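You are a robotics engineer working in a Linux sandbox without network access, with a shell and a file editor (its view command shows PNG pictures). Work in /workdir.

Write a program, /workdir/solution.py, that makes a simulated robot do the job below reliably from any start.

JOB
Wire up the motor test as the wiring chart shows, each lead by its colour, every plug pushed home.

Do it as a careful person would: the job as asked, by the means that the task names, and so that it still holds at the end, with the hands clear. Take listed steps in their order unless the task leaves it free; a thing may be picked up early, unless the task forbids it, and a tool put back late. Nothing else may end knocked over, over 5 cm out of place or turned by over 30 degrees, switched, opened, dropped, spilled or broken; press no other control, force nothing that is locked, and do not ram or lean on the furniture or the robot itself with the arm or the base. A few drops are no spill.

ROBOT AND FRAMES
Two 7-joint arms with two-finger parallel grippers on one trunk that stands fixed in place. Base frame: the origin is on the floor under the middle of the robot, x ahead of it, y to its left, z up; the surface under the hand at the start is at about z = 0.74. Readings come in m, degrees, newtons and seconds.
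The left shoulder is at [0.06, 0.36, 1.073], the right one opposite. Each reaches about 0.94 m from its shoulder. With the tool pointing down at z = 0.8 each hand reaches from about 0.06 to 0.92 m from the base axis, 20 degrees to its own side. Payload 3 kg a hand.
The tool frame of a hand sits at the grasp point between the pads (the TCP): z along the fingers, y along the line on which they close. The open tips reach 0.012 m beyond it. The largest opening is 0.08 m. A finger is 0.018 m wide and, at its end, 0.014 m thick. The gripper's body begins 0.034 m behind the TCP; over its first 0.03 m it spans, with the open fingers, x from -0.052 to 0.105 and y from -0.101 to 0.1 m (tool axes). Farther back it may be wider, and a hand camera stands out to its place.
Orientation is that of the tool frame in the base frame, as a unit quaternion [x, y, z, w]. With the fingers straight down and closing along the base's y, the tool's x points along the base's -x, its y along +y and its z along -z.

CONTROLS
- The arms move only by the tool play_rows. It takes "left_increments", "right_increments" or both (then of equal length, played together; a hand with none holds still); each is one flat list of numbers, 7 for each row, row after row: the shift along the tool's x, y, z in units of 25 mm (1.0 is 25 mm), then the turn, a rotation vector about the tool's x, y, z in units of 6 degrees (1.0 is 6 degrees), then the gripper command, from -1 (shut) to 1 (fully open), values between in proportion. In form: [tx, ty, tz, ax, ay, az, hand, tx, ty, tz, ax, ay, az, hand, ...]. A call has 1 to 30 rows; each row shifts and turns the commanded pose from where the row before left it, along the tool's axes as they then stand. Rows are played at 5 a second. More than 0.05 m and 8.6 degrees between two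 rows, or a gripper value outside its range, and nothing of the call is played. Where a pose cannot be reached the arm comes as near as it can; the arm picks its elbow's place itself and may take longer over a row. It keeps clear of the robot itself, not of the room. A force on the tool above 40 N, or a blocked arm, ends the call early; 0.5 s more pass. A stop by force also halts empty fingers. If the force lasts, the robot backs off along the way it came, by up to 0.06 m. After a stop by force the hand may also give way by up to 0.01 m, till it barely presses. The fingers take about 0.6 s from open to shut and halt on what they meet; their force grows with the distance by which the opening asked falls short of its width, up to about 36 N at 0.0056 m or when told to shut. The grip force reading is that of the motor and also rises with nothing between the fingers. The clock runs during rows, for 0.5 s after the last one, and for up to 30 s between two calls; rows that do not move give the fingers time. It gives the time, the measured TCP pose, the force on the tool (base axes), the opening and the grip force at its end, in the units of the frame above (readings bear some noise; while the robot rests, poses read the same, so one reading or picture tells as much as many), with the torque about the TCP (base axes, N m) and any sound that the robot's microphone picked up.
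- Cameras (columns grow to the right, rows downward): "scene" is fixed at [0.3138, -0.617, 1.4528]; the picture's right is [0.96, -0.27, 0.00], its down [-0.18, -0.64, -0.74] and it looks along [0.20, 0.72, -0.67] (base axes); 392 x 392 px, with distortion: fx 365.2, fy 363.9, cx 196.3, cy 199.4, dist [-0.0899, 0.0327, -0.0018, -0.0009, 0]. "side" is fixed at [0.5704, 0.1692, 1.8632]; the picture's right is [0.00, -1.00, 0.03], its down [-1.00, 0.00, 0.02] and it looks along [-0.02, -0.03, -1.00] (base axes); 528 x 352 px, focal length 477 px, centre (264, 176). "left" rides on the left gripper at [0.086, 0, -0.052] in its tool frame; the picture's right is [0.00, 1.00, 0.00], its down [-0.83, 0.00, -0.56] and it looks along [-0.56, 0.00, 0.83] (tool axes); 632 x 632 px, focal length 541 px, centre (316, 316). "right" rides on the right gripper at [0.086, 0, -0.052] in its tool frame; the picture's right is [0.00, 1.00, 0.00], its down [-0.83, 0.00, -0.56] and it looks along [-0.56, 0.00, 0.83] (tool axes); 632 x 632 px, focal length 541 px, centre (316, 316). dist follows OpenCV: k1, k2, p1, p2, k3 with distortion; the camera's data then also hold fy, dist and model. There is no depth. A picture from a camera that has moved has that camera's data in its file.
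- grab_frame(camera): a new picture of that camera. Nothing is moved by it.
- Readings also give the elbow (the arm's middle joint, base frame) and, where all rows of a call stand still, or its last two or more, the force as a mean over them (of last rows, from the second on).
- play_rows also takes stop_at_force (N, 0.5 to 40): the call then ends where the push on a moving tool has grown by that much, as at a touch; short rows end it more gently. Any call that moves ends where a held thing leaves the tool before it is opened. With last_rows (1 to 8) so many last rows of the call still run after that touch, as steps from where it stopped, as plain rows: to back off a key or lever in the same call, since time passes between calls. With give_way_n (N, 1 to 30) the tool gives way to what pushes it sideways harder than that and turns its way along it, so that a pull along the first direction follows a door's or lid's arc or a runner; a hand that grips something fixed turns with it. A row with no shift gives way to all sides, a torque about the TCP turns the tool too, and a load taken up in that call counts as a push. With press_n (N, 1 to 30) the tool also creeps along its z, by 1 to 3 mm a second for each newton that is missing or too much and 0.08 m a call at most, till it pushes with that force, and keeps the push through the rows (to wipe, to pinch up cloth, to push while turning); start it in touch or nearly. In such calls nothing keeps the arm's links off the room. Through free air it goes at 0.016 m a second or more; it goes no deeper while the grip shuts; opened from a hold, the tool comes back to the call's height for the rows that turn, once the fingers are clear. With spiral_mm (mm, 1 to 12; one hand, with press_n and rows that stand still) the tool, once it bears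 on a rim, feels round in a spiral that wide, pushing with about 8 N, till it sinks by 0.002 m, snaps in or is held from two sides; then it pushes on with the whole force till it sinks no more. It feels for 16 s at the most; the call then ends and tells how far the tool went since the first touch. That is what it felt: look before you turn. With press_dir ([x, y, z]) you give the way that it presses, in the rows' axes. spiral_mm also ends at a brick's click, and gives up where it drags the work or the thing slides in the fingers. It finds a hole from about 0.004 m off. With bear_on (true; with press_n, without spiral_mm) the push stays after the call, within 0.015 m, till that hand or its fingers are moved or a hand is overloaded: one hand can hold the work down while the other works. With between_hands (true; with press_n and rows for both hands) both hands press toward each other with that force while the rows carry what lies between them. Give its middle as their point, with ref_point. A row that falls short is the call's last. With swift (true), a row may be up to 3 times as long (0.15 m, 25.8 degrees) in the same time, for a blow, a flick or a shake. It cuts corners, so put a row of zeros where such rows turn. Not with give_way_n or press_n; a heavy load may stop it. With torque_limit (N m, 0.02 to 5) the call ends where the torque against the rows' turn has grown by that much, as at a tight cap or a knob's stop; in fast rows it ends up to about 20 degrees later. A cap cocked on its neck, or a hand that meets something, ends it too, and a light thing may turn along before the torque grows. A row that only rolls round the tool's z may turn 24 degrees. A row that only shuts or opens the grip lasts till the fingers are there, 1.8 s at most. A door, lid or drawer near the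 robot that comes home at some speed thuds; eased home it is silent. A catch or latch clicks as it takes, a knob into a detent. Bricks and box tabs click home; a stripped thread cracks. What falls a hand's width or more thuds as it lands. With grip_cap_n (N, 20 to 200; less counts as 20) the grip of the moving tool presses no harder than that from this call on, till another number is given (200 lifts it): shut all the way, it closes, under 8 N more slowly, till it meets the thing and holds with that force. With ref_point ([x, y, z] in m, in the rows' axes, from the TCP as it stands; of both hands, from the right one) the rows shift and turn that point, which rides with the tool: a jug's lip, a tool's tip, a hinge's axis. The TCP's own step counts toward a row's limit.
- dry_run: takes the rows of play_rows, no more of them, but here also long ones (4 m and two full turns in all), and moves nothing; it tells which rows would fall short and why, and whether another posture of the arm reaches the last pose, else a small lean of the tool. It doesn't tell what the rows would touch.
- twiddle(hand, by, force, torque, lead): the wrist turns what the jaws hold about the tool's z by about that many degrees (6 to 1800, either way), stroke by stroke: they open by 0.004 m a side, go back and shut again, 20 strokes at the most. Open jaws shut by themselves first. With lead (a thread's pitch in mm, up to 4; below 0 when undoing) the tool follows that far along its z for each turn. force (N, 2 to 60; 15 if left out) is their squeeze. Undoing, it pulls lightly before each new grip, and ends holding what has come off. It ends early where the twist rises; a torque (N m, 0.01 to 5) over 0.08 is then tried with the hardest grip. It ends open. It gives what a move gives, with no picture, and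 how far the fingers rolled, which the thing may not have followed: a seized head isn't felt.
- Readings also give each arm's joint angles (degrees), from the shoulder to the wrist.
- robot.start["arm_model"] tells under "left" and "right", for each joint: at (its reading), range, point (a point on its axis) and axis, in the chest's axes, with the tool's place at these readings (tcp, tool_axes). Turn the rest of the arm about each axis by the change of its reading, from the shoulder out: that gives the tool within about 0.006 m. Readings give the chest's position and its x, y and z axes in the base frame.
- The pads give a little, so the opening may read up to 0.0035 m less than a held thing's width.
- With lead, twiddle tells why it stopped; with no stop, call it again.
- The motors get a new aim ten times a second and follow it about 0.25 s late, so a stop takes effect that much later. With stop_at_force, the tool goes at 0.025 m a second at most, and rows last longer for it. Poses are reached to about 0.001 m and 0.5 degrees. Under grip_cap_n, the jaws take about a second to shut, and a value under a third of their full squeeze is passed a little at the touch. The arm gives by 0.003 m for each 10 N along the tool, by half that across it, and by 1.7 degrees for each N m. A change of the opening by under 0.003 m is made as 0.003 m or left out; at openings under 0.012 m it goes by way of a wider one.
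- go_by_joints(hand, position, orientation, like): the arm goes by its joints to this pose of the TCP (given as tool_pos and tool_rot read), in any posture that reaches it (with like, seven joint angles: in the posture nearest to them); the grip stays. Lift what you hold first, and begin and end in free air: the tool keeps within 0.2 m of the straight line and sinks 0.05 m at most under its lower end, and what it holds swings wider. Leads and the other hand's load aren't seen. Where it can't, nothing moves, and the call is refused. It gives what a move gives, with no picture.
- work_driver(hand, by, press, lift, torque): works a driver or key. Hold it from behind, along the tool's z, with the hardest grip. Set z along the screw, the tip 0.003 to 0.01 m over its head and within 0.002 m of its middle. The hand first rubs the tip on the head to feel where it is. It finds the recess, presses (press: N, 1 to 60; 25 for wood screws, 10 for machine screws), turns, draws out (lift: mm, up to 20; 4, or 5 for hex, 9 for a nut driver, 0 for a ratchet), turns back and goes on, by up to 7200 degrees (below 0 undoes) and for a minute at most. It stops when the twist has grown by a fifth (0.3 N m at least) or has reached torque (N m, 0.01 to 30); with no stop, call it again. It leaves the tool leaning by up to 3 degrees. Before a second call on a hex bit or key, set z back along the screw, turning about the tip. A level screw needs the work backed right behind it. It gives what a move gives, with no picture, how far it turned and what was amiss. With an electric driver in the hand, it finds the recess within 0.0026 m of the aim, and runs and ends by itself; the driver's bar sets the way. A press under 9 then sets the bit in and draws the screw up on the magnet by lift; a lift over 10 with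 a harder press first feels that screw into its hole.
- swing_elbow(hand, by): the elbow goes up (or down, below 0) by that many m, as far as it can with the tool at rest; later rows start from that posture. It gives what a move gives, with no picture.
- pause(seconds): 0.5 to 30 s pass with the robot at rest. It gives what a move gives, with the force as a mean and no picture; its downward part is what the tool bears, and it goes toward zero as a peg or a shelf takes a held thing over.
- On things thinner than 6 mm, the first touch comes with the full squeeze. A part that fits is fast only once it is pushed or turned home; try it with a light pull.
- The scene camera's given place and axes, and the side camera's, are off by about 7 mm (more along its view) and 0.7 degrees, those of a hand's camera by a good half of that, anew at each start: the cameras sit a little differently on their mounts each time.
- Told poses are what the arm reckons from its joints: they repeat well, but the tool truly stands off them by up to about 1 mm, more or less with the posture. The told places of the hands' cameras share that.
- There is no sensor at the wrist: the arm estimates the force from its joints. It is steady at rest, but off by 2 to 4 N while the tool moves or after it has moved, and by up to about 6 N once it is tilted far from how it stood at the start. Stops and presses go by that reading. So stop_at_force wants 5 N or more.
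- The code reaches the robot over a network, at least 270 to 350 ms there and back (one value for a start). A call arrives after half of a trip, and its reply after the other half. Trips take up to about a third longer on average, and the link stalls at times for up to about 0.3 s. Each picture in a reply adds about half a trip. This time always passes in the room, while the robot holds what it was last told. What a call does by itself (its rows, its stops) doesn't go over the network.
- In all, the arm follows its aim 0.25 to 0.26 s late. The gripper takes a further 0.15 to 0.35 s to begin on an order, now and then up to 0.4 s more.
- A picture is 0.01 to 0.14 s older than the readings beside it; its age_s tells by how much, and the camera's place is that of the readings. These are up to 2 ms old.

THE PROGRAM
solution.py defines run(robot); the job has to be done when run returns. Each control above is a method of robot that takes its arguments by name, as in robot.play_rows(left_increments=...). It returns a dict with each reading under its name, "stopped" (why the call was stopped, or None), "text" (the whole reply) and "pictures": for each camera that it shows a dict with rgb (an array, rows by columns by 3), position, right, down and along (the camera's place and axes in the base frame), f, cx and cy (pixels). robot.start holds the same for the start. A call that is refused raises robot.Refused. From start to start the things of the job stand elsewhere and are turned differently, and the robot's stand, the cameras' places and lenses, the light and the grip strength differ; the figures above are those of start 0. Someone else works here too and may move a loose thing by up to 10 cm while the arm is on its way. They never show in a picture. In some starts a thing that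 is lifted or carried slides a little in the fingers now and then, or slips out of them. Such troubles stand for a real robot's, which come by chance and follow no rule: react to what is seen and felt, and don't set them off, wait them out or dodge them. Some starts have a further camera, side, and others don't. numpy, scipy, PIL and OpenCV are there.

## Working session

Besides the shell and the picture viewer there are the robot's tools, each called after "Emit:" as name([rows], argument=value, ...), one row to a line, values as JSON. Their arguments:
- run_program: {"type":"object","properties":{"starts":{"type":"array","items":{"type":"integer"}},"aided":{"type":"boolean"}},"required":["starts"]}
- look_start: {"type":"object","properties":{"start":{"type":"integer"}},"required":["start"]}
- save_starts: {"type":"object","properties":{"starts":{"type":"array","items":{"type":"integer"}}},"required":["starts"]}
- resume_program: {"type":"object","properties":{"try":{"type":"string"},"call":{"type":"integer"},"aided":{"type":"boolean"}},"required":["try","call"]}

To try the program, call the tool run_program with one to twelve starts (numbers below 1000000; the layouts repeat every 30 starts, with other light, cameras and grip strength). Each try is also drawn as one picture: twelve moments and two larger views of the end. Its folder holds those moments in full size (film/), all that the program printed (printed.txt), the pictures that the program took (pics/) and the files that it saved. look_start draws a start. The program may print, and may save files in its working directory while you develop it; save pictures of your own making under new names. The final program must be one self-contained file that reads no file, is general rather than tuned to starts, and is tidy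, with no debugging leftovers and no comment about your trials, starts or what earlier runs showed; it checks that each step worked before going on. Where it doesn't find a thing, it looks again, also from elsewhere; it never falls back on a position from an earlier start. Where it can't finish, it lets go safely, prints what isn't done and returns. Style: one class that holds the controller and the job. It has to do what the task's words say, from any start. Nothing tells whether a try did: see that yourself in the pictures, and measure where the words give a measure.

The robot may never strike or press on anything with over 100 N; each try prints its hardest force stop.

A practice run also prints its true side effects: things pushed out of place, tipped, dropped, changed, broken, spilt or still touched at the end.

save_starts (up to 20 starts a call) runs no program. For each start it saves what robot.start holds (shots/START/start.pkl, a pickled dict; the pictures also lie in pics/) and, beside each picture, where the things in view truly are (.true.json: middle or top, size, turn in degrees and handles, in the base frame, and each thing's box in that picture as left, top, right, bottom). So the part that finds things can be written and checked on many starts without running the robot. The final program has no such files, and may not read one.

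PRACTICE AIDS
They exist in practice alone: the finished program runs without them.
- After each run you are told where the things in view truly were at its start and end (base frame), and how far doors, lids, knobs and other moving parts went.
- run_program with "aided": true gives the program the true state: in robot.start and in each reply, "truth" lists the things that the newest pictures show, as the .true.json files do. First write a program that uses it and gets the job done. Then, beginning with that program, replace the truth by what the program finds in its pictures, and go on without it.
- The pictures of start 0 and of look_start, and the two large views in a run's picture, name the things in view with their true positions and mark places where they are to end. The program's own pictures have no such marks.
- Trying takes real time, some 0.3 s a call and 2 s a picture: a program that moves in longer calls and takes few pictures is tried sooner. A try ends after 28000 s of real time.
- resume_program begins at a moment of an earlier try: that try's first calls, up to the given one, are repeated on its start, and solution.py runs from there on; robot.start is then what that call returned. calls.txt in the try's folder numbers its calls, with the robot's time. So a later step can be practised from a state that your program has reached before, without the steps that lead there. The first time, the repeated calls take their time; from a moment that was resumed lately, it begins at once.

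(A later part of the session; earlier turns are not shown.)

```bash
cd /workdir; cat src/c_vision.py
```

```text
    # ------------------------------------------------------------------ seeing

    def snapshot(self, hand):
        picture = self.robot.grab_frame(camera=hand)["pictures"][hand]
        return Thing(hand=hand, rgb=picture["rgb"].astype("f4"), focal=picture["f"],
                     centre=np.array([picture["cx"], picture["cy"]]) - 0.5,
                     place=np.array(picture["position"], float),
                     axes=np.array([picture[key] for key in ("right", "down", "along")], float).T,
                     tool=self.place(hand), tool_axes=self.axes(hand), width=self.width(hand))

    def calibrate(self, shots):
        """Finds a hand camera's colour cast, and from the pads' edges its true place on the hand."""
        shot = shots[0]
        grey = blur(np.mean([np.log(s.rgb.mean(2) + 20) for s in shots], 0), 1.3)
        across, down = cv2.Sobel(grey, cv2.CV_32F, 1, 0) / 8, cv2.Sobel(grey, cv2.CV_32F, 0, 1) / 8
        half, edges = np.mean([s.width for s in shots]) / 2, []
        for side in (-1, 1):
            for start, end, slope in (((0.009, 0.0092, -0.0055), (0.009, 0.0092, 0.0065), side * across),
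                                      ((0.007, 0.00815, -0.0065), (-0.007, 0.00815, -0.0065), side * across),
                                      ((0.009, 0.002, 0.0084), (0.009, 0.008, 0.0084), -0.5 * down)):
                points = (np.linspace(start, end, 10) + [0, half, 0]) * [1, side, 1]
                edges.append(((points @ shot.tool_axes.T + shot.tool - shot.place) @ shot.axes, slope))

        def match(shifts, roll=0.0):
            total = 0
            for points, slope in edges:
                local = (points - shifts[:, None]) @ turned(roll)
                found = sample(slope, local[..., :2] / local[..., 2:] * shot.focal + shot.centre)
                total = total + np.sqrt(np.maximum(found.mean(1), 1e-4))
            return total / len(edges)

        shifts = np.concatenate([lattice(np.arange(-0.012, 0.012, 0.0003), np.arange(-0.013, 0.013, 0.0004),
                                         depth).reshape(-1, 3) for depth in np.arange(-0.018, 0.018, 0.0007)])
        first = np.append(shifts[match(shifts).argmax()] * 1000, 0)
        best = minimize(lambda x: -match(x[None, :3] / 1000, x[3])[0], first, method="Nelder-Mead",
                        options=dict(initial_simplex=np.vstack([first, first + 0.3 * np.eye(4)]),
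                                     xatol=0.01, fatol=1e-6))
        table = np.median(np.concatenate([s.rgb[20:300:4, ::4].reshape(-1, 3) for s in shots]), 0)
        gain = WOOD_RGB / table
        gain /= gain.mean()
        note("calibrate", shot.hand, best.x.round(2), round(-best.fun, 2), gain.round(2), table)  #D
        return Thing(shift=best.x[:3] / 1000, roll=best.x[3], gain=gain.astype("f4"),
                     level=float(table @ gain + 18), quality=-best.fun)

    def develop(self, shot):
        """Adds the true camera pose, chroma and brightness, and a mask of the own fingers."""
        camera = self.cameras[shot.hand]
        view = Thing(**vars(shot))
        view.place, view.axes = shot.place + shot.axes @ camera.shift, shot.axes @ turned(camera.roll)
        view.rgb = shot.rgb * camera.gain + 6
        soft = blur(view.rgb, 0.7)
        total = soft.sum(2)
        chroma = -np.diff(soft, axis=2) / total[..., None]
        wooden = np.linalg.norm(chroma - WOOD, axis=2) < 0.035
        level = np.median(total[wooden]) if wooden.mean() > 0.15 else 0.8 * camera.level
        view.tones = np.dstack([chroma, np.log(total / level)]).astype("f4")
        view.free = np.ones(total.shape, "f4")
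        for side in (-1, 1):
            corners = np.array([(x, side * (shot.width / 2 + y), z) for x in (-0.0095, 0.0095) for y, z in (
                (-0.0005, 0.011), (0.013, 0.011), (-0.0005, -0.008), (0.018, -0.008), (0.012, -0.034),
                (0.036, -0.034))]) @ shot.tool_axes.T + shot.tool
            cv2.fillConvexPoly(view.free, cv2.convexHull(pixels(view, corners).astype("i4")), 0.0)
        view.shares = {}
        return view

    def look(self, hand):
        return self.develop(self.snapshot(hand))

    @staticmethod
    def share(view, colour):
        """How much each pixel looks like a lead of this colour, from 0 to 1."""
        if colour not in view.shares:
            way = np.array(LEADS[colour]) - WOOD
            length = np.linalg.norm(way)
            offset = view.tones[..., :2] - WOOD
            along, beside = offset @ way / length ** 2, offset @ [-way[1], way[0]] / length
            if colour == "black":
                dark = -view.tones[..., 2]
                share = (np.clip(2 * dark + 1.6 * np.minimum(along, 1) - 1.2, 0, 1) * np.clip(along / 0.3, 0, 1)
                         * np.clip(4 * dark - 0.4, 0, 1) * np.clip(4.4 - 2 * along, 0, 1))
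            else:
                share = np.clip((along - 0.3) / 0.4, 0, 1)
            share *= np.exp(-0.5 * (beside / 0.07) ** 2)
            view.shares[colour] = share.astype("f4")
        return view.shares[colour]

    @staticmethod
    def find_ring(view, guess, reach=0.006):
        """The middle of the socket ring near the guess, and how clear it is."""
        circle = np.array([heading(angle) for angle in range(0, 360, 12)])
        rings = np.array([0.0012, 0.0027, 0.0044, 0.0082, 0.0108])[:, None, None] * circle
        tones = view.tones * np.float32([1, 1, 0.15])
        centre = np.array(guess, float)
        for radius, pitch in ((reach, 0.0005), (0.0006, 0.0001)):
            steps = np.arange(-radius, radius + 1e-9, pitch)
            centres = (lattice(steps, steps) + centre).reshape(-1, 3)
            where = pixels(view, centres[:, None, None] + rings)
            seen = sample(tones, where)
            valid = sample(view.free, where[:, 4]) > 0.99

            def typical(values):
                return np.sort(values * valid, 1)[:, 5:24].mean(1)

            step = seen[:, 3] - seen[:, 4]
            outline = typical(np.einsum("nkc,nc->nk", step, unit(np.median(step, 1))))
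            hole, rim, face = seen[:, 0, :, 2], seen[:, 1, :, 2], seen[:, 2, :, 2]
            core = np.maximum(typical(rim - np.maximum(hole, face)), 0.5 * typical(face - hole))
            score = outline + np.maximum(core, 0)
            centre = centres[score.argmax()]
        return centre, float(score.max())

    def cable_over(self, view, hole, colours):
        """The way from a hole to the cable that crosses its socket, if one does."""
        circle = np.array([heading(angle) for angle in range(0, 360, 5)])
        chords = []
        for colour in colours:
            share = sample(self.share(view, colour), pixels(view, hole + np.multiply.outer((0.012, 0.0135), circle)))
            ridge = share.mean(0) - np.maximum(np.roll(share, 5, 1), np.roll(share, -5, 1)).mean(0)
            first = ridge.argmax()
            second = np.where(circle @ circle[first] < 0.5, ridge, 0).argmax()
            offset = 0.0127 * np.linalg.norm(circle[first] + circle[second]) / 2
            if ridge[second] > 0.15: note("   ridge", colour, ridge[first].round(2), ridge[second].round(2), offset.round(4))  #D
            if ridge[second] > 0.35 and offset < 0.009:
                way = unit(np.cross(circle[first] - circle[second], UP))
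                chords.append((offset, way if way @ circle[first] > 0 else -way))
                note("cable", colour, "offset %.1f" % (offset * 1000), ridge[first].round(2), ridge[second].round(2))  #D
        return min(chords, key=lambda chord: chord[0])[1] if chords else None

    def socket(self, name):
        box, label = name.split()
        return self.on_box(self.boxes[box], *BOXES[box]["sockets"][label][:2])

    @staticmethod
    def on_box(box, x, y):
        return box.place + turned(box.yaw) @ [x, y, 0]

    def match_box(self, name, views):
        """Matches a painted plan of the box to the views, then sets it by its socket rings."""
        model, pitch = BOXES[name], 0.002
        x0, x1, y0, y1 = model["body"]
        plan = lattice(np.arange(x0 + 0.004, x1 - 0.002, pitch), np.arange(y0 + 0.004, y1 - 0.002, pitch))
        weights = np.float32([1, 1, 0.02 if name == "stand" else 0.08])
        tone = {key: np.float32([a, b, np.log(c)]) * weights for key, (a, b, c) in PAINTS.items()}
        painted = np.zeros(plan.shape, "f4") + tone[model["paint"]]
        for paint, area in model["marks"]:
            painted[within(plan, area)] = tone[paint]
        for x, y, paint in model["sockets"].values():
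            painted[np.linalg.norm(plan - [x, y, 0], axis=2) < 0.0095] = tone[paint]
        painted = blur(painted, 0.8)

        steps, middle = np.arange(-0.44, 0.44, pitch), np.array([0.63, 0.05, model["top"]])
        mosaic, cover = 0, 1e-6
        for view in views:
            where = pixels(view, lattice(steps, steps) + middle)
            glare = sample(blur(view.tones[..., 2], 5), where)
            weight = 1e4 * (sample(view.free, where) * np.exp(
                -((where - view.centre) ** 2).sum(2) / 250 ** 2 - 6 * glare))[..., None]
            mosaic, cover = mosaic + weight * sample(blur(view.tones * weights, 1.5), where), cover + weight
        mosaic, guesses = (mosaic / cover).astype("f4"), []
        for yaw in range(-36, 37, 3):
            image = sample(mosaic, ((lattice(steps, steps) @ turned(yaw).T)[..., 1::-1] - steps[0]) / pitch)
            score = cv2.matchTemplate(image, painted, cv2.TM_CCOEFF_NORMED)
            mean = cv2.boxFilter(image[..., :2], -1, plan.shape[1::-1], anchor=(0, 0))
            score -= 3 * np.linalg.norm(mean - painted[..., :2].mean((0, 1)), axis=2)[:len(score), :score.shape[1]]
            for i, j in peaks(score, 2, 15):
                place = middle + turned(yaw) @ ([steps[i], steps[j], 0] - plan[0, 0])
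                guesses.append(Thing(name=name, place=place, yaw=yaw, score=float(score[i, j])))
        rivals = []
        for guess in sorted(guesses, key=lambda g: -g.score):
            if len(rivals) < 3 and all(span(guess.place, rival.place) > 0.03 for rival in rivals):
                rivals.append(guess)
        for rival in rivals:
            rival.score += 2 * min(self.set_by_rings(rival, views), 0.2)
        note("box", name, [(r.place[:2].round(3), round(r.yaw), round(r.score, 2)) for r in rivals])  #D
        return [rival for rival in rivals if rival.score > 0.5]

    def find_boxes(self, views):
        """Takes the best set of matches in which no two boxes share a place."""
        sets = [boxes for boxes in product(*(self.match_box(name, views) for name in BOXES))
                if all(span(self.on_box(a, 0.03, 0), self.on_box(b, 0.03, 0)) > 0.08
                       for a, b in combinations(boxes, 2))]
        if sets:
            self.boxes = {box.name: box for box in max(sets, key=lambda boxes: sum(b.score for b in boxes))}
        return bool(sets)

    def set_by_rings(self, box, views):
        """Shifts and turns a box onto the rings of its empty sockets; gives their mean clearness."""
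        planned, found, scores = [], [], []
        for label, (x, y, _) in BOXES[box.name]["sockets"].items():
            if f"{box.name} {label}" not in self.home:
                guess = self.on_box(box, x, y)
                rings = [self.find_ring(view, guess) for view in views
                         if sample(view.free, pixels(view, guess)) > 0.99]
                centre, score = max(rings, key=lambda ring: ring[1], default=(guess, 0.0))
                scores.append(score)
                if score > 0.05:
                    planned.append([x, y, 0])
                    found.append(centre)
        if len(found) > 1:
            a, b = np.array(planned) - np.mean(planned, 0), np.array(found) - np.mean(found, 0)
            box.yaw = bearing([(a * b).sum(), np.cross(a, b)[:, 2].sum()])
        if found:
            box.place = np.mean(found, 0) - turned(box.yaw) @ np.mean(planned, 0)
        return float(np.mean(scores)) if scores else 0.1

    def read_chart(self, view, foot):
        """Pairs the terminals by the colours of their dots on the chart, which leans near foot."""
        size = view.focal / np.linalg.norm(view.place - foot)
        paper = ((np.linalg.norm(view.tones[..., :2] - PAINTS["white"][:2], axis=2) < 0.05)
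                 & (view.tones[..., 2] > np.percentile(view.tones[..., 2], 95) - 0.55)).astype("u1")
        clear = view.free * self.off_boxes(view)
        _, labels, stats, _ = cv2.connectedComponentsWithStats(cv2.morphologyEx(
            cv2.morphologyEx(paper * (clear > 0), cv2.MORPH_CLOSE, np.ones((5, 5))),
            cv2.MORPH_OPEN, np.ones((5, 5))))
        if len(stats) < 2:
            return {}
        sheet = np.zeros(paper.shape, "f4")
        cv2.fillConvexPoly(sheet, cv2.convexHull(cv2.findNonZero(
            (labels == 1 + stats[1:, cv2.CC_STAT_AREA].argmax()).astype("u1"))), 1.0)
        steps = np.arange(-16, 17) / size
        radius = np.linalg.norm(lattice(steps, steps), axis=2)
        disc, halo = (radius < 0.0042).astype("f4"), ((radius > 0.008) & (radius < 0.012)).astype("f4")
        around = cv2.filter2D(paper.astype("f4"), -1, halo / halo.sum())
        white = np.median(view.tones[(sheet > 0) & (paper > 0)], 0)
        ink = np.clip((white[2] - 0.6 - view.tones[..., 2]) / 0.4, 0, 1) * (
            np.linalg.norm(view.tones[..., :2] - white[:2], axis=2) < 0.08)
        hues = {colour: unit(np.array(chroma) - white[:2]) for colour, chroma in LEADS.items() if colour != "black"}
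        tint = view.tones[..., :2] - white[:2]
        dots = []
        for colour in LEADS:
            dyed = ink if colour == "black" else np.clip(
                np.linalg.norm(tint, axis=2) / 0.08 - 0.7, 0, 1) * (unit(tint) @ hues[colour] > 0.9)
            score = cv2.filter2D(dyed.astype("f4"), -1, disc / disc.sum()) * np.minimum(around / 0.6, 1)
            score = blur(score * sheet * clear, 1)
            for i, j in peaks(score, 2, int(0.015 * size)):
                dots.append(Thing(colour=colour, score=score[i, j], place=on_plane(
                    view, (j, i), foot, unit(np.array([-1.0, 0.0, 0.6])))))
        note("dots", [(d.colour[:3], round(float(d.score), 2)) for d in dots])  #D
        if min(dot.score for dot in dots) < 0.55:
            return {}

        def misfit(row):
            places = np.array([dot.place for dot in row])
            return np.linalg.svd(places - places.mean(0))[1][1]

        back = sorted(min(combinations(dots, 6), key=misfit), key=lambda dot: -dot.place[1])
        along = unit(back[-1].place - back[0].place)
        front = sorted((dot for dot in dots if all(dot is not b for b in back)), key=lambda dot: dot.place @ along)

        def depth(dot):
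            return np.linalg.norm(np.cross(dot.place - back[0].place, along))

        note('chart', misfit(back), [d.colour[:3] for d in back], [(d.colour[:3], round(depth(d), 3)) for d in front])  #D
        if misfit(back) > 0.022 or min(depth(dot) for dot in front) < 0.02:
            return {}
        order = back + sorted(front[:2], key=depth) + sorted(front[2:4], key=depth) + front[4:]
        names = BACK_ROW + ["stand A", "stand C", "stand B", "stand D", "voltmeter NEG", "voltmeter POS"]
        return {colour: [name for name, dot in zip(names, order) if dot.colour == colour] for colour in LEADS}

    def find_plugs(self, view, colour, height=LYING):
        """The plugs of a colour that lie flat at this height, the clearest first."""
        share = self.share(view, colour) * view.free
        steps = np.arange(-0.4, 0.4, 0.0015)
        floor = lattice(steps, steps) + on_plane(view, view.centre, height * UP)
        image = sample(share, pixels(view, floor))
        likely = (blur(image, 2) > 0.5) & (blur(image, 10) < 0.6)
        middles = floor[likely & (self.ground(floor) < height)]
        layers = np.dstack([share, np.maximum(share, 0.5 * (1 - view.free))]) - 0.5

        def mean(layer, xs, ys, angle):
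            points = lattice(np.linspace(*xs), [y * side for y in ys for side in (-1, 1)]).reshape(-1, 3)
            return sample(layers, pixels(view, middles[:, None] + points @ turned(angle).T))[..., layer].mean(1) + 0.5

        scores = np.zeros((36, len(middles)))
        for k in range(36 if len(middles) else 0):
            barrel = mean(0, (-0.012, 0.012, 7), (0.001, 0.004), k * 10)
            flanks = mean(1, (-0.017, 0.017, 8), (0.0085, 0.011), k * 10)
            front = mean(1, (0.019, 0.026, 3), (0.003, 0.005), k * 10)
            neck = mean(0, (-0.028, -0.017, 5), (0.001,), k * 10)
            shoulders = mean(1, (-0.031, -0.022, 3), (0.005, 0.0075), k * 10)
            scores[k] = (barrel - flanks) * (1 - 0.8 * front) * (1 - 0.7 * shoulders) * (0.4 + 0.6 * neck)
        plugs = []
        while len(plugs) < 6 and scores.size and scores.max() > 0.3:
            k, n = np.unravel_index(scores.argmax(), scores.shape)
            axis = heading(k * 10)
            guess = Thing(colour=colour, front=middles[n] + axis * BARREL / 2, axis=axis)
            plug = self.fit_plug([view], guess, turned(k * 10), (3, 3, 0.3, 1, 10))
            plug.score = scores[k, n] * (0.6 * plug.sides + 0.4 * plug.face) * (0.5 + 0.5 * self.tail(view, plug))
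            plugs.append(plug)
            scores[:, within((middles - middles[n]) @ turned(k * 10), (-0.028, 0.015, -0.008, 0.008))] = 0
        return sorted((plug for plug in plugs if plug.score > 0.2), key=lambda plug: -plug.score)

    def tail(self, view, plug):
        """How clearly a cable goes on from the back of a lying plug, from 0 to 1."""
        lengths = np.linspace(0, 0.03, 12)
        points = np.array([[(-0.04 - lengths, shift + lengths * np.tan(np.radians(bend)) + beside, -lengths / 8)
                            for beside in (0, -0.005, 0.005)]
                           for shift in np.linspace(-0.003, 0.003, 7) for bend in range(-40, 41, 4)])
        where = pixels(view, plug.front + points.transpose(0, 1, 3, 2) @ turned(bearing(plug.axis)).T)
        if plug.colour == "black":
            seen = -sample(view.tones[..., 2], where) / 0.4
        else:
            seen = sample(self.share(view, plug.colour), where) / 0.6
        ridge = np.clip(seen[:, 0] - seen[:, 1:].max(1), 0, 1)
        return float(np.where(sample(view.free, where[:, 0]) > 0.5, ridge, 0.6).mean(1).max())

    @staticmethod
    def outline(view, front, axis, facing):
        """Pixels on a barrel's outline, their outward normals, and which end (or 0) they are on."""
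        eye = view.place - front
        toward = unit(eye - axis * (eye @ axis))
        lean = np.degrees(np.arccos(RADIUS / max(eye @ toward, 1.01 * RADIUS)))
        arc = 180 if facing else 0
        spots = [(-length, side * lean, 0) for side in (-1, 1) for length in np.linspace(0.001, 0.027, 14)]
        spots += [(0, arc + side * angle, 1) for side in (-1, 1) for angle in range(28 if facing else 4, 70, 8)]
        spots += [(-BARREL, 180 - arc + side * angle, -1) for side in (-1, 1) for angle in (52, 60, 68)]
        along, angle, end = np.array(spots).T
        radial = (np.outer(np.cos(np.radians(angle)), toward)
                  + np.outer(np.sin(np.radians(angle)), np.cross(axis, toward)))
        points = front + np.outer(along, axis) + RADIUS * radial
        tangent = np.where(end[:, None] == 0, axis, np.cross(axis, radial))
        outward = np.where(end[:, None] == 0, radial, np.outer(end, axis))
        where = pixels(view, points)
        normal = unit(pixels(view, points + 1e-4 * tangent) - where)[:, ::-1] * [1, -1]
        normal *= np.sign(((pixels(view, points + 1e-4 * outward) - where) * normal).sum(1))[:, None]
        return where, normal, end

    def trace(self, view, colour, where, normal, scope):
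        """Moves outline pixels along their normals onto the barrel's edge; tells how sure each is."""
        offsets = np.arange(-scope, scope + 0.01, 0.5)
        normal = normal[:, None]
        line = where[:, None] + offsets[:, None] * normal
        contrast = np.linalg.norm(np.sqrt(sample(view.rgb, line + 1.2 * normal))
                                  - np.sqrt(sample(view.rgb, line - 1.2 * normal)), axis=2)
        share = self.share(view, colour)
        drop = sample(share, line - 3 * normal) - sample(share, line + 3 * normal)
        merit = (np.minimum(contrast, 2 + 0.2 * contrast) * np.clip(drop + 0.1, 0, 0.5)
                 * np.exp(-0.5 * (offsets / scope) ** 2))
        rough = offsets[merit.argmax(1)]
        weight = (contrast * np.exp(-0.5 * ((offsets - rough[:, None]) / 2) ** 2)) ** 4 + 1e-9
        offset = (weight * offsets).sum(1) / weight.sum(1)
        return where + offset[:, None] * normal[:, 0], np.clip((merit.max(1) - 0.15) / 0.4, 0, 1)

    def fit_plug(self, views, plug, frame, leeway):
        """Fits a barrel to the edges in the views.

        The frame's first axis lies along the plug. The leeway is how far off the guess may be: in
        shifts along the frame's axes (mm), then in turns about its second and third (degrees).
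        """
        leeway = np.array(leeway, float)

        def posed(x):
            axis = Rotation.from_rotvec(frame @ [0, x[3], x[4]], degrees=True).apply(plug.axis)
            return plug.front + frame @ x[:3] / 1000 + (axis - plug.axis) * BARREL / 2, axis

        def outlines(x):
            return [self.outline(view, *posed(x), (view.place - plug.front) @ plug.axis > 0) for view in views]

        def misses(x):
            return ((np.concatenate([line[0] for line in outlines(x)]) - edges) * normals).sum(1)

        def residuals(x):
            miss = misses(x)
            return np.append(0.85 * trust * np.sign(miss) * np.sqrt(np.log1p(miss ** 2)), x / leeway)

        x = np.zeros(5)
        for scope in (0.004, 0.002, 0.0008):
            lines = outlines(x)
            traced = [self.trace(view, plug.colour, where, normal,
                                 2 + scope * view.focal / np.linalg.norm(view.place - plug.front))
                      for view, (where, normal, _) in zip(views, lines)]
            edges, trust = map(np.concatenate, zip(*traced))
            _, normals, end = map(np.concatenate, zip(*lines))
            x = least_squares(residuals, x, x_scale=leeway, max_nfev=15, xtol=1e-3, ftol=1e-3).x
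        agree = trust * (np.abs(misses(x)) < 1.5)
        front, axis = posed(x)
        return Thing(colour=plug.colour, front=front, axis=axis, change=x,
                     sides=float(agree[end == 0].mean()), face=float(agree[end == 1].mean()))

    def ground(self, points):
        """Height of the table or of the box top under these points."""
        height = np.full(points.shape[:-1], TABLE)
        for name, box in self.boxes.items():
            height[within((points - box.place) @ turned(box.yaw), BOXES[name]["body"])] = BOXES[name]["top"]
        return height

    def off_boxes(self, view, margin=0.005):
        """Mask of the pixels that show no box."""
        mask = np.ones(view.free.shape, "f4")
        for name, box in self.boxes.items():
            for top, (x0, x1, y0, y1) in [(BOXES[name]["top"], BOXES[name]["body"])] + BOXES[name]["humps"]:
                corners = [self.on_box(box, x, y) + UP * (z - box.place[2]) for x, y, z in product(
                    (x0 - margin, x1 + margin), (y0 - margin, y1 + margin), (TABLE, top))]
                cv2.fillConvexPoly(mask, cv2.convexHull(pixels(view, np.array(corners)).astype("i4")), 0.0)
        return mask
```

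```bash
cd /workdir; sed -n 1,330p src/d_job.py
```

```text
    # ------------------------------------------------------------------ survey

    def photograph(self, targets):
        """Sends hands to viewpoints and takes a picture with each."""
        if any(self.twists(hand, target) for hand, target in targets.items()):
            self.clear_hands()
        self.move({hand: self.aloft(hand, target) for hand, target in targets.items()})
        return [self.snapshot(hand) for hand in targets]

    def survey(self):
        """Looks over the table and notes where the boxes, the leads and the loose plugs are."""
        shots = []
        for x, ys, tilt in ((0.62, (0.47, -0.36), 22), (0.68, (0.24, -0.1), 22), (0.53, (0.2, -0.14), 3)):
            shots += self.photograph({hand: self.viewpoint(np.array([x, y, LYING]), 0.5, tilt=tilt)
                                      for hand, y in zip(SIDE, ys)})
        if not self.cameras:
            self.cameras = {hand: self.calibrate([s for s in shots if s.hand == hand]) for hand in SIDE}
        self.overview = [self.develop(shot) for shot in shots]
        further = [(0.6, 0.17), (0.74, 0.3), (0.55, 0.33)]
        while not self.find_boxes(self.overview):
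            if not further:
                raise Setback("the boxes were not found")
            x, y = further.pop(0)
            self.overview += map(self.develop, self.photograph(
                {hand: self.viewpoint(np.array([x, y - 0.34 * (hand == "right"), LYING]), 0.46, tilt=12)
                 for hand in SIDE}))
        self.map_table()
        if not self.chart:
            self.consult_chart()

    def consult_chart(self):
        foot = np.mean([self.socket(name) for name in BACK_ROW], 0) + [0.2, 0, 0.07]
        for hand, shift, distance in (("left", 0, 0.52), ("right", 0, 0.52), ("left", 0.06, 0.46),
                                      ("right", -0.06, 0.58)):
            self.visit(hand, self.viewpoint(foot + [0, shift, 0], distance, -12 * SIDE[hand], -12))
            self.chart = self.read_chart(self.look(hand), foot)
            note(self.chart)  #D
            if self.chart:
                return
        raise Setback("the wiring chart could not be read")

    def map_table(self):
        """Notes where the overview shows clutter or no table, and where each lead lies."""
        floor = lattice(np.arange(0.16, 0.92, 0.002), np.arange(-0.62, 0.72, 0.002), TABLE)
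        bare, seen = np.zeros(floor.shape[:2], bool), np.zeros(floor.shape[:2], bool)
        cables = {colour: np.zeros(floor.shape[:2], bool) for colour in LEADS}
        for view in self.overview:
            where = pixels(view, floor)
            shown = sample(view.free * self.off_boxes(view), where) > 0.99
            tones = sample(view.tones, where)
            shares = {colour: sample(self.share(view, colour), where) > 0.3 for colour in LEADS}
            wooden = (np.linalg.norm(tones[..., :2] - WOOD, axis=2) < 0.045) & (tones[..., 2] > -0.5)
            odd = cv2.morphologyEx((shown & ~wooden).astype("u1"), cv2.MORPH_OPEN, np.ones((9, 9))) > 0
            bare |= shown & ~odd
            seen |= shown
            for colour, share in shares.items():
                cables[colour] |= shown & share & ~odd
        self.clutter = floor[::3, ::3][(seen & ~bare)[::3, ::3]]
        self.cables = {colour: floor[lies & bare] for colour, lies in cables.items()}

    # ------------------------------------------------------------------ room for the hands

    def solids(self):
        """The boxes and the seated plugs as (origin, yaw, area, top)."""
        for name, box in self.boxes.items():
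            for top, area in [(BOXES[name]["top"], BOXES[name]["body"])] + BOXES[name]["humps"]:
                yield box.place, box.yaw, area, top
        for name in self.home:
            place = self.socket(name)
            yield place, 0, (-0.007, 0.007, -0.007, 0.007), place[2] + 0.042

    def gap(self, points):
        """Distance from each point to the nearest solid, sideways or down."""
        least = np.full(points.shape[:-1], 1.0)
        for origin, yaw, (x0, x1, y0, y1), top in self.solids():
            x, y, _ = np.moveaxis((points - origin) @ turned(yaw), -1, 0)
            beside = np.hypot(np.maximum(np.maximum(x0 - x, x - x1), 0), np.maximum(np.maximum(y0 - y, y - y1), 0))
            least = np.minimum(least, np.where(beside > 0, np.maximum(beside, points[..., 2] - top),
                                               points[..., 2] - top))
        return least

    @staticmethod
    def hand_points(place, attitude, opening):
        """Points on the underside of a hand: fingers first, then palm, bracket and camera."""
        fingers = [(x, side * (opening / 2 + y), z) for x in (-0.009, 0.009) for side in (-1, 1)
                   for y, z in ((0, 0.012), (0.013, 0.011), (0.018, -0.008), (0.026, -0.025))]
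        palm = [(x, y, z) for y in np.linspace(-0.1, 0.1, 21)
                for x, z in ((-0.012, -0.034), (0.012, -0.034), (-0.024, -0.05), (0.024, -0.05))]
        rest = [(x, y, z) for y in (-0.016, 0, 0.016) for x, z in (
            (-0.052, -0.046), (-0.03, -0.046), (0.09, -0.048), (0.072, -0.06), (0.106, -0.072))]
        return place + np.array(fingers + palm + rest) @ tool_axes(attitude).T

    @staticmethod
    def nearest(points, others):
        """Distance from each point to the nearest of the others, as seen from above."""
        return cKDTree(others[:, :2]).query(points[..., :2])[0] if len(others) else np.ones(points.shape[:-1])

    def plugging_yaw(self, hand, name, anchor):
        """The yaw in which a hand has room at a socket and lets the cable fall clear of the others.

        The cable leaves by the hand's back, which should face the robot and the lead's other end.
        """
        place = self.socket(name) + UP * PROUD
        low, high = self.yaw_range(hand, place)

        def cost(yaw):
            room = self.gap(self.hand_points(place, (yaw, 0, 0), 0.024)[16:]).min()
            away = abs(wrap(yaw - bearing(anchor - place)))
            return (1e4 * max(0.008 - room, 0) + 0.06 * abs(SIDE[hand] * yaw - 60) + 0.3 * abs(wrap(yaw - 180))
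                    + 0.4 * span(anchor, place) * away + 0.5 * max(away - 110, 0))

        return min(SIDE[hand] * np.arange(max(low + 15, -200), high - 5, 5), key=cost)

    @staticmethod
    def turning_place(hand, wish):
        """The place nearest to the wish in which both wrists can do their part in turning a plug."""
        x = np.clip(wish[0], 0.44, 0.55)
        return np.array([x, SIDE[hand] * np.clip(SIDE[hand] * wish[1], 0.4 - 0.62 * x, 0.28), TURNING_HEIGHT])

    def free_spot(self, hand, colour, anchor, sockets):
        """Open table within the cable's reach of the anchor, from where a hand can serve a socket."""
        spots = lattice(np.arange(0.3, 0.76, 0.02), np.arange(-0.42, 0.48, 0.02), LYING).reshape(-1, 3)
        lying = [points for other, points in self.cables.items() if other != colour]
        room = np.minimum(self.gap(spots * [1, 1, 0]), self.nearest(spots, self.clutter) + 0.04)
        apart = self.nearest(spots, np.concatenate(lying + [np.zeros((0, 3))]))
        takers = [h for h in SIDE if any(self.reaches(h, self.socket(name)) for name in sockets)]

        def cost(k):
            spot, length = spots[k], span(spots[k], anchor)
            served = any(self.reaches(h, spot - [0.03, 0, 0], bearing(anchor - spot)) for h in takers)
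            turning = self.turning_place(hand, spot + 0.17 * heading(bearing(anchor - spot)))
            return (100 * max(0.11 - room[k], 0) + 200 * max(0.07 - room[k], 0) + 60 * max(0.06 - apart[k], 0)
                    + 200 * max(length - 0.32, 0) + 5 * abs(length - 0.24) + 50 * max(0.34 - spot[0], 0)
                    + 200 * max(span(spot, turning) - 0.23, 0) + 20 * (not served)
                    + 200 * max(abs(span(spot, self.shoulder(hand)) - 0.49) - 0.15, 0))

        best = min(range(len(spots)), key=cost)
        note("spot", spots[best], "cost %.1f room %.3f apart %.3f anchor %.3f" % (cost(best), room[best], apart[best], span(spots[best], anchor)))  #D
        return spots[best]

    # ------------------------------------------------------------------ picking up

    def open_sockets(self, colour):
        return [name for name in self.chart[colour] if name not in self.home]

    def anchor(self, colour):
        """Where the other end of a lead is: in its socket, or where it was laid."""
        seated = [name for name in self.chart[colour] if name in self.home]
        return self.socket(seated[0]) if seated else self.laid.get(colour)

    def sight_plugs(self, views, colour):
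        """The loose plugs of a colour that the views show, each once."""
        plugs = []
        for view in views:
            for plug in self.find_plugs(view, colour):
                plug.view = view
                plugs.append(plug)
        kept = []
        for plug in sorted(plugs, key=lambda p: -p.score):
            if (plug.score > 0.4 and any(self.reaches(hand, plug.front) for hand in SIDE)
                    and all(span(self.middle(plug), self.middle(other)) > 0.02 for other in kept)):
                kept.append(plug)
        return kept[:len(self.open_sockets(colour))]

    @staticmethod
    def middle(plug):
        return plug.front - plug.axis * BARREL / 2

    def hindrance(self, plug, slide):
        """How much of other leads lies on a plug, or bulks beside it, where the pads would take it."""
        view, frame = plug.view, turned(bearing(plug.axis))
        xs = np.linspace(-0.01, 0.01, 15) + slide
        others = np.max([self.share(view, colour) for colour in LEADS if colour != plug.colour], 0)

        def seen(image, ys, lift):
            return sample(image, pixels(view, self.middle(plug) + lattice(xs, ys, lift) @ frame.T))

        across = seen(others, np.linspace(-0.004, 0.004, 7), 0.004).mean()
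        anything = np.maximum(others, self.share(view, plug.colour))
        beside = max(seen(anything, side * np.linspace(0.009, 0.024, 11), 0).mean() for side in (-1, 1))
        return 60 * max(across - 0.02, 0) + 3 * beside + 30 * max(beside - 0.3, 0)

    def grasps(self, plug, hands=SIDE):
        """Ways to take a plug, each with a cost; a flipped grasp only serves to lay it elsewhere."""
        sockets, ways = self.open_sockets(plug.colour), []
        for slide in (0, -0.004):
            hindrance = self.hindrance(plug, slide) - 200 * slide
            for hand, flip, skew, roll in product(hands, (0, 180), (0, -12, 12, -24, 24), (0, -3, 3, -6, 6)):
                attitude = np.array([self.wrist_yaw(hand, bearing(-plug.axis) + flip + skew), roll, 0])
                place = self.middle(plug) + plug.axis * slide - tool_axes(attitude)[:, 2] * BITE
                if not self.reaches(hand, place, attitude[0]):
                    continue
                opening = 0.02 + 0.0004 * abs(skew)
                points = self.hand_points(place, attitude, opening)
                gaps = self.gap(points)
                room = min(gaps[:16].min() - 0.001, gaps[16:].min())
                if room < -0.001:
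                    continue
                stretch = min(span(self.socket(name), self.shoulder(hand)) for name in sockets)
                direct = not flip and stretch < REACH
                cost = (hindrance + abs(skew) / 12 + abs(roll) / 4 + 1500 * max(0.004 - room, 0) + 8 * (not direct)
                        + 5 * (1 - plug.score) + 2 * span(place, self.shoulder(hand))
                        + 100 * direct * max(stretch - 0.73, 0) + 100 * max(-0.25 - SIDE[hand] * place[1], 0)
                        + min(0.3 * (self.nearest(points, self.clutter) < 0.008).sum(), 5)
                        + sum(6 for miss in self.misses if span(miss.place, place) < 0.012)
                        + sum(6 for miss in self.misses if span(miss.place, place) < 0.012
                              and np.abs(miss.attitude - attitude).max() < 10))
                ways.append(Thing(hand=hand, plug=plug, place=place, attitude=attitude, opening=opening,
                                  direct=direct, cost=cost))
        return ways

    def best_grasp(self, plugs, hands=SIDE):
        return min((way for plug in plugs for way in self.grasps(plug, hands)), key=lambda way: way.cost, default=None)

    def search(self, colour):
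        """Looks over the table, first where the lead is expected, till a plug can be taken."""
        expected = self.laid.get(colour)
        spots = [(0.45, 0.22), (0.45, -0.12), (0.66, 0.42), (0.66, -0.32), (0.7, 0.05), (0.4, 0.5), (0.4, -0.4)]
        if expected is not None:
            spots = [expected[:2] + [0.04, 0]] + sorted(spots, key=lambda spot: span(spot, expected))
        for spot in spots:
            hand = min(SIDE, key=lambda h: (SIDE[h] * spot[1] < -0.2, min(
                span(self.socket(name), self.shoulder(h)) for name in self.open_sockets(colour))))
            self.visit(hand, self.viewpoint(np.array([*spot, LYING]), 0.4, tilt=15))
            grasp = self.best_grasp(self.sight_plugs([self.look(hand)], colour))
            if grasp:
                return grasp
        raise Setback(f"no {colour} plug could be found and taken")

    def approach(self, colour):
        """Brings a hand over a loose plug of this colour and gives the grasp, as seen from there."""
        seen = [] if colour in self.laid else self.sight_plugs(self.overview, colour)
        grasp = self.best_grasp(seen) or self.search(colour)
        for _ in range(5):
            hand = grasp.hand
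            hover = goal(grasp.place + UP * 0.1, (grasp.attitude[0], 0, 0), grasp.opening)
            if not self.visit(hand, hover):
                self.misses.append(grasp)
                raise Setback(f"the hand did not get over the {colour} plug")
            grasp = self.best_grasp(self.sight_plugs([self.look(hand)], colour))
            if grasp is None:
                grasp = self.search(colour)
            elif (grasp.hand == hand and span(grasp.place, hover.place) < 0.05
                  and abs(grasp.attitude[0] - hover.attitude[0]) < 50):
                return grasp
        raise Setback(f"the {colour} plug did not stay in sight")

    def creep(self, hand, target):
        """Moves gently to a goal; tells whether nothing was in the way."""
        for _ in range(2):
            self.move({hand: [goal(target.place, target.attitude, step=0.005)]}, stop_at_force=10)
            if np.linalg.norm(self.place(hand) - target.place) < 0.0025:
                return True
        return False

    def take(self, grasp, run_up):
        """Comes down this far ahead of the grasp and slides to it, which shoves aside what lies close."""
        hand, landing = grasp.hand, grasp.place + run_up * grasp.plug.axis
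        points = self.hand_points(landing, grasp.attitude, grasp.opening)
        if run_up and (self.gap(points).min() < 0.001 or self.nearest(points[:16], self.clutter).min() < 0.01):
            return False
        height = 0.07 if self.nearest(grasp.place, self.clutter) < 0.13 else 0.035
        back = [goal(self.place(hand) + UP * 0.02, self.attitude(hand), step=0.02)] if run_up else []
        self.must_move({hand: back + [goal(landing + UP * height, grasp.attitude, grasp.opening)]})
        if not self.creep(hand, goal(landing, grasp.attitude)) or (run_up and not self.creep(hand, grasp)):
            return False
        if 0.008 < self.set_fingers(hand, 0) < 0.0128:
            return True
        self.set_fingers(hand, grasp.opening)
        return False

    def pick(self, colour):
        """Lifts a loose plug of this colour off the table and gives the grasp."""
        grasp = self.approach(colour)
        hand = grasp.hand
        note("grasp", colour, hand, grasp.place, grasp.attitude.round(), "cost %.1f score %.2f" % (grasp.cost, grasp.plug.score), self.middle(grasp.plug), round(bearing(grasp.plug.axis)), "TRUE", true_plugs(colour))  #D
        if not any(self.take(grasp, run_up) for run_up in (0, 0.042, -0.035)):
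            self.misses.append(grasp)
            raise Setback(f"the fingers did not close on the {colour} plug alone")
        axes, way = self.axes(hand), np.sign(grasp.plug.axis @ self.axes(hand)[:, 0])
        middle = (self.middle(grasp.plug) - self.place(hand)) @ axes * [1, 0, 1]
        self.held[hand] = Thing(colour=colour, axis=np.array([way, 0, 0]), front=middle + [way * BARREL / 2, 0, 0])
        top = grasp.place - 0.04 * grasp.plug.axis
        if len(self.open_sockets(colour)) == 1:
            anchor = self.anchor(colour)
            top = grasp.place + unit(anchor - grasp.place) * max(span(anchor, grasp.place) - 0.24, 0)
        top[2] = 0.97
        self.carry(hand, [goal(grasp.place + UP * 0.03, grasp.attitude, step=0.015),
                          goal(top, (grasp.attitude[0], 0, 0), step=0.03)])
        easy = goal(top, (35 * SIDE[hand], 0, 0))
        if self.twists(hand, easy):
            self.swing_to(hand, easy)
        return grasp

    def carry(self, hand, goals, others=None):
        """Moves a held plug and makes sure that it came along."""
        arrived = self.move({hand: goals, **(others or {})})
        if self.width(hand) < 0.007:
            raise Setback(f"the {self.held.pop(hand).colour} plug slipped out of the fingers")
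        if not arrived:
            raise Setback("an arm did not get where it was sent")

    def lay_out(self, hand, socket, later):
        """Peels a lead off the table and lands its free plug on open table near the first socket."""
        colour, start, shoulder = self.held[hand].colour, self.place(hand), self.shoulder(hand)
        spot = self.free_spot(hand, colour, socket, later)

        def above(point, height):
            way = heading(bearing(point - shoulder))
            reach = np.clip(span(point, shoulder) - 0.05, 0.28, 0.66 - 0.9 * max(height - 1.24, 0))
            return goal([*(shoulder + way * reach)[:2], height], (20 * SIDE[hand], 0, 0), step=0.035)

        self.cables.pop(colour, None)
        self.laid[colour] = spot
        self.carry(hand, [above(start, TABLE + HANG + 0.11), above(spot, TABLE + HANG + 0.11),
                          above(spot, TABLE + HANG + 0.01)])
        return self.turning_place(hand, spot + 0.17 * heading(bearing(socket - spot)))

    def put_down(self, hand):
        """Lays the held plug on open table, its back toward the lead's other end, and lets it go."""
        held = self.held[hand]
        anchor = self.anchor(held.colour)
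        anchor = self.place(hand) if anchor is None else anchor
        spot = self.free_spot(hand, held.colour, anchor, self.open_sockets(held.colour))
        low, high = self.yaw_range(hand, spot)
        yaw = self.wrist_yaw(hand, bearing(anchor - spot) + 180 * (held.axis[0] < -0.5))
        attitude = (SIDE[hand] * np.clip(SIDE[hand] * yaw, low + 10, high - 10), 0, -30 * (held.axis[2] > 0.7))
        sinking = -tool_axes(attitude)[2]
        depth = max(0.012, (held.front + held.axis * PIN) @ sinking + 0.002, held.front @ sinking + RADIUS)
        self.visit(hand, goal([*spot[:2], TABLE + depth + 0.04], attitude))
```

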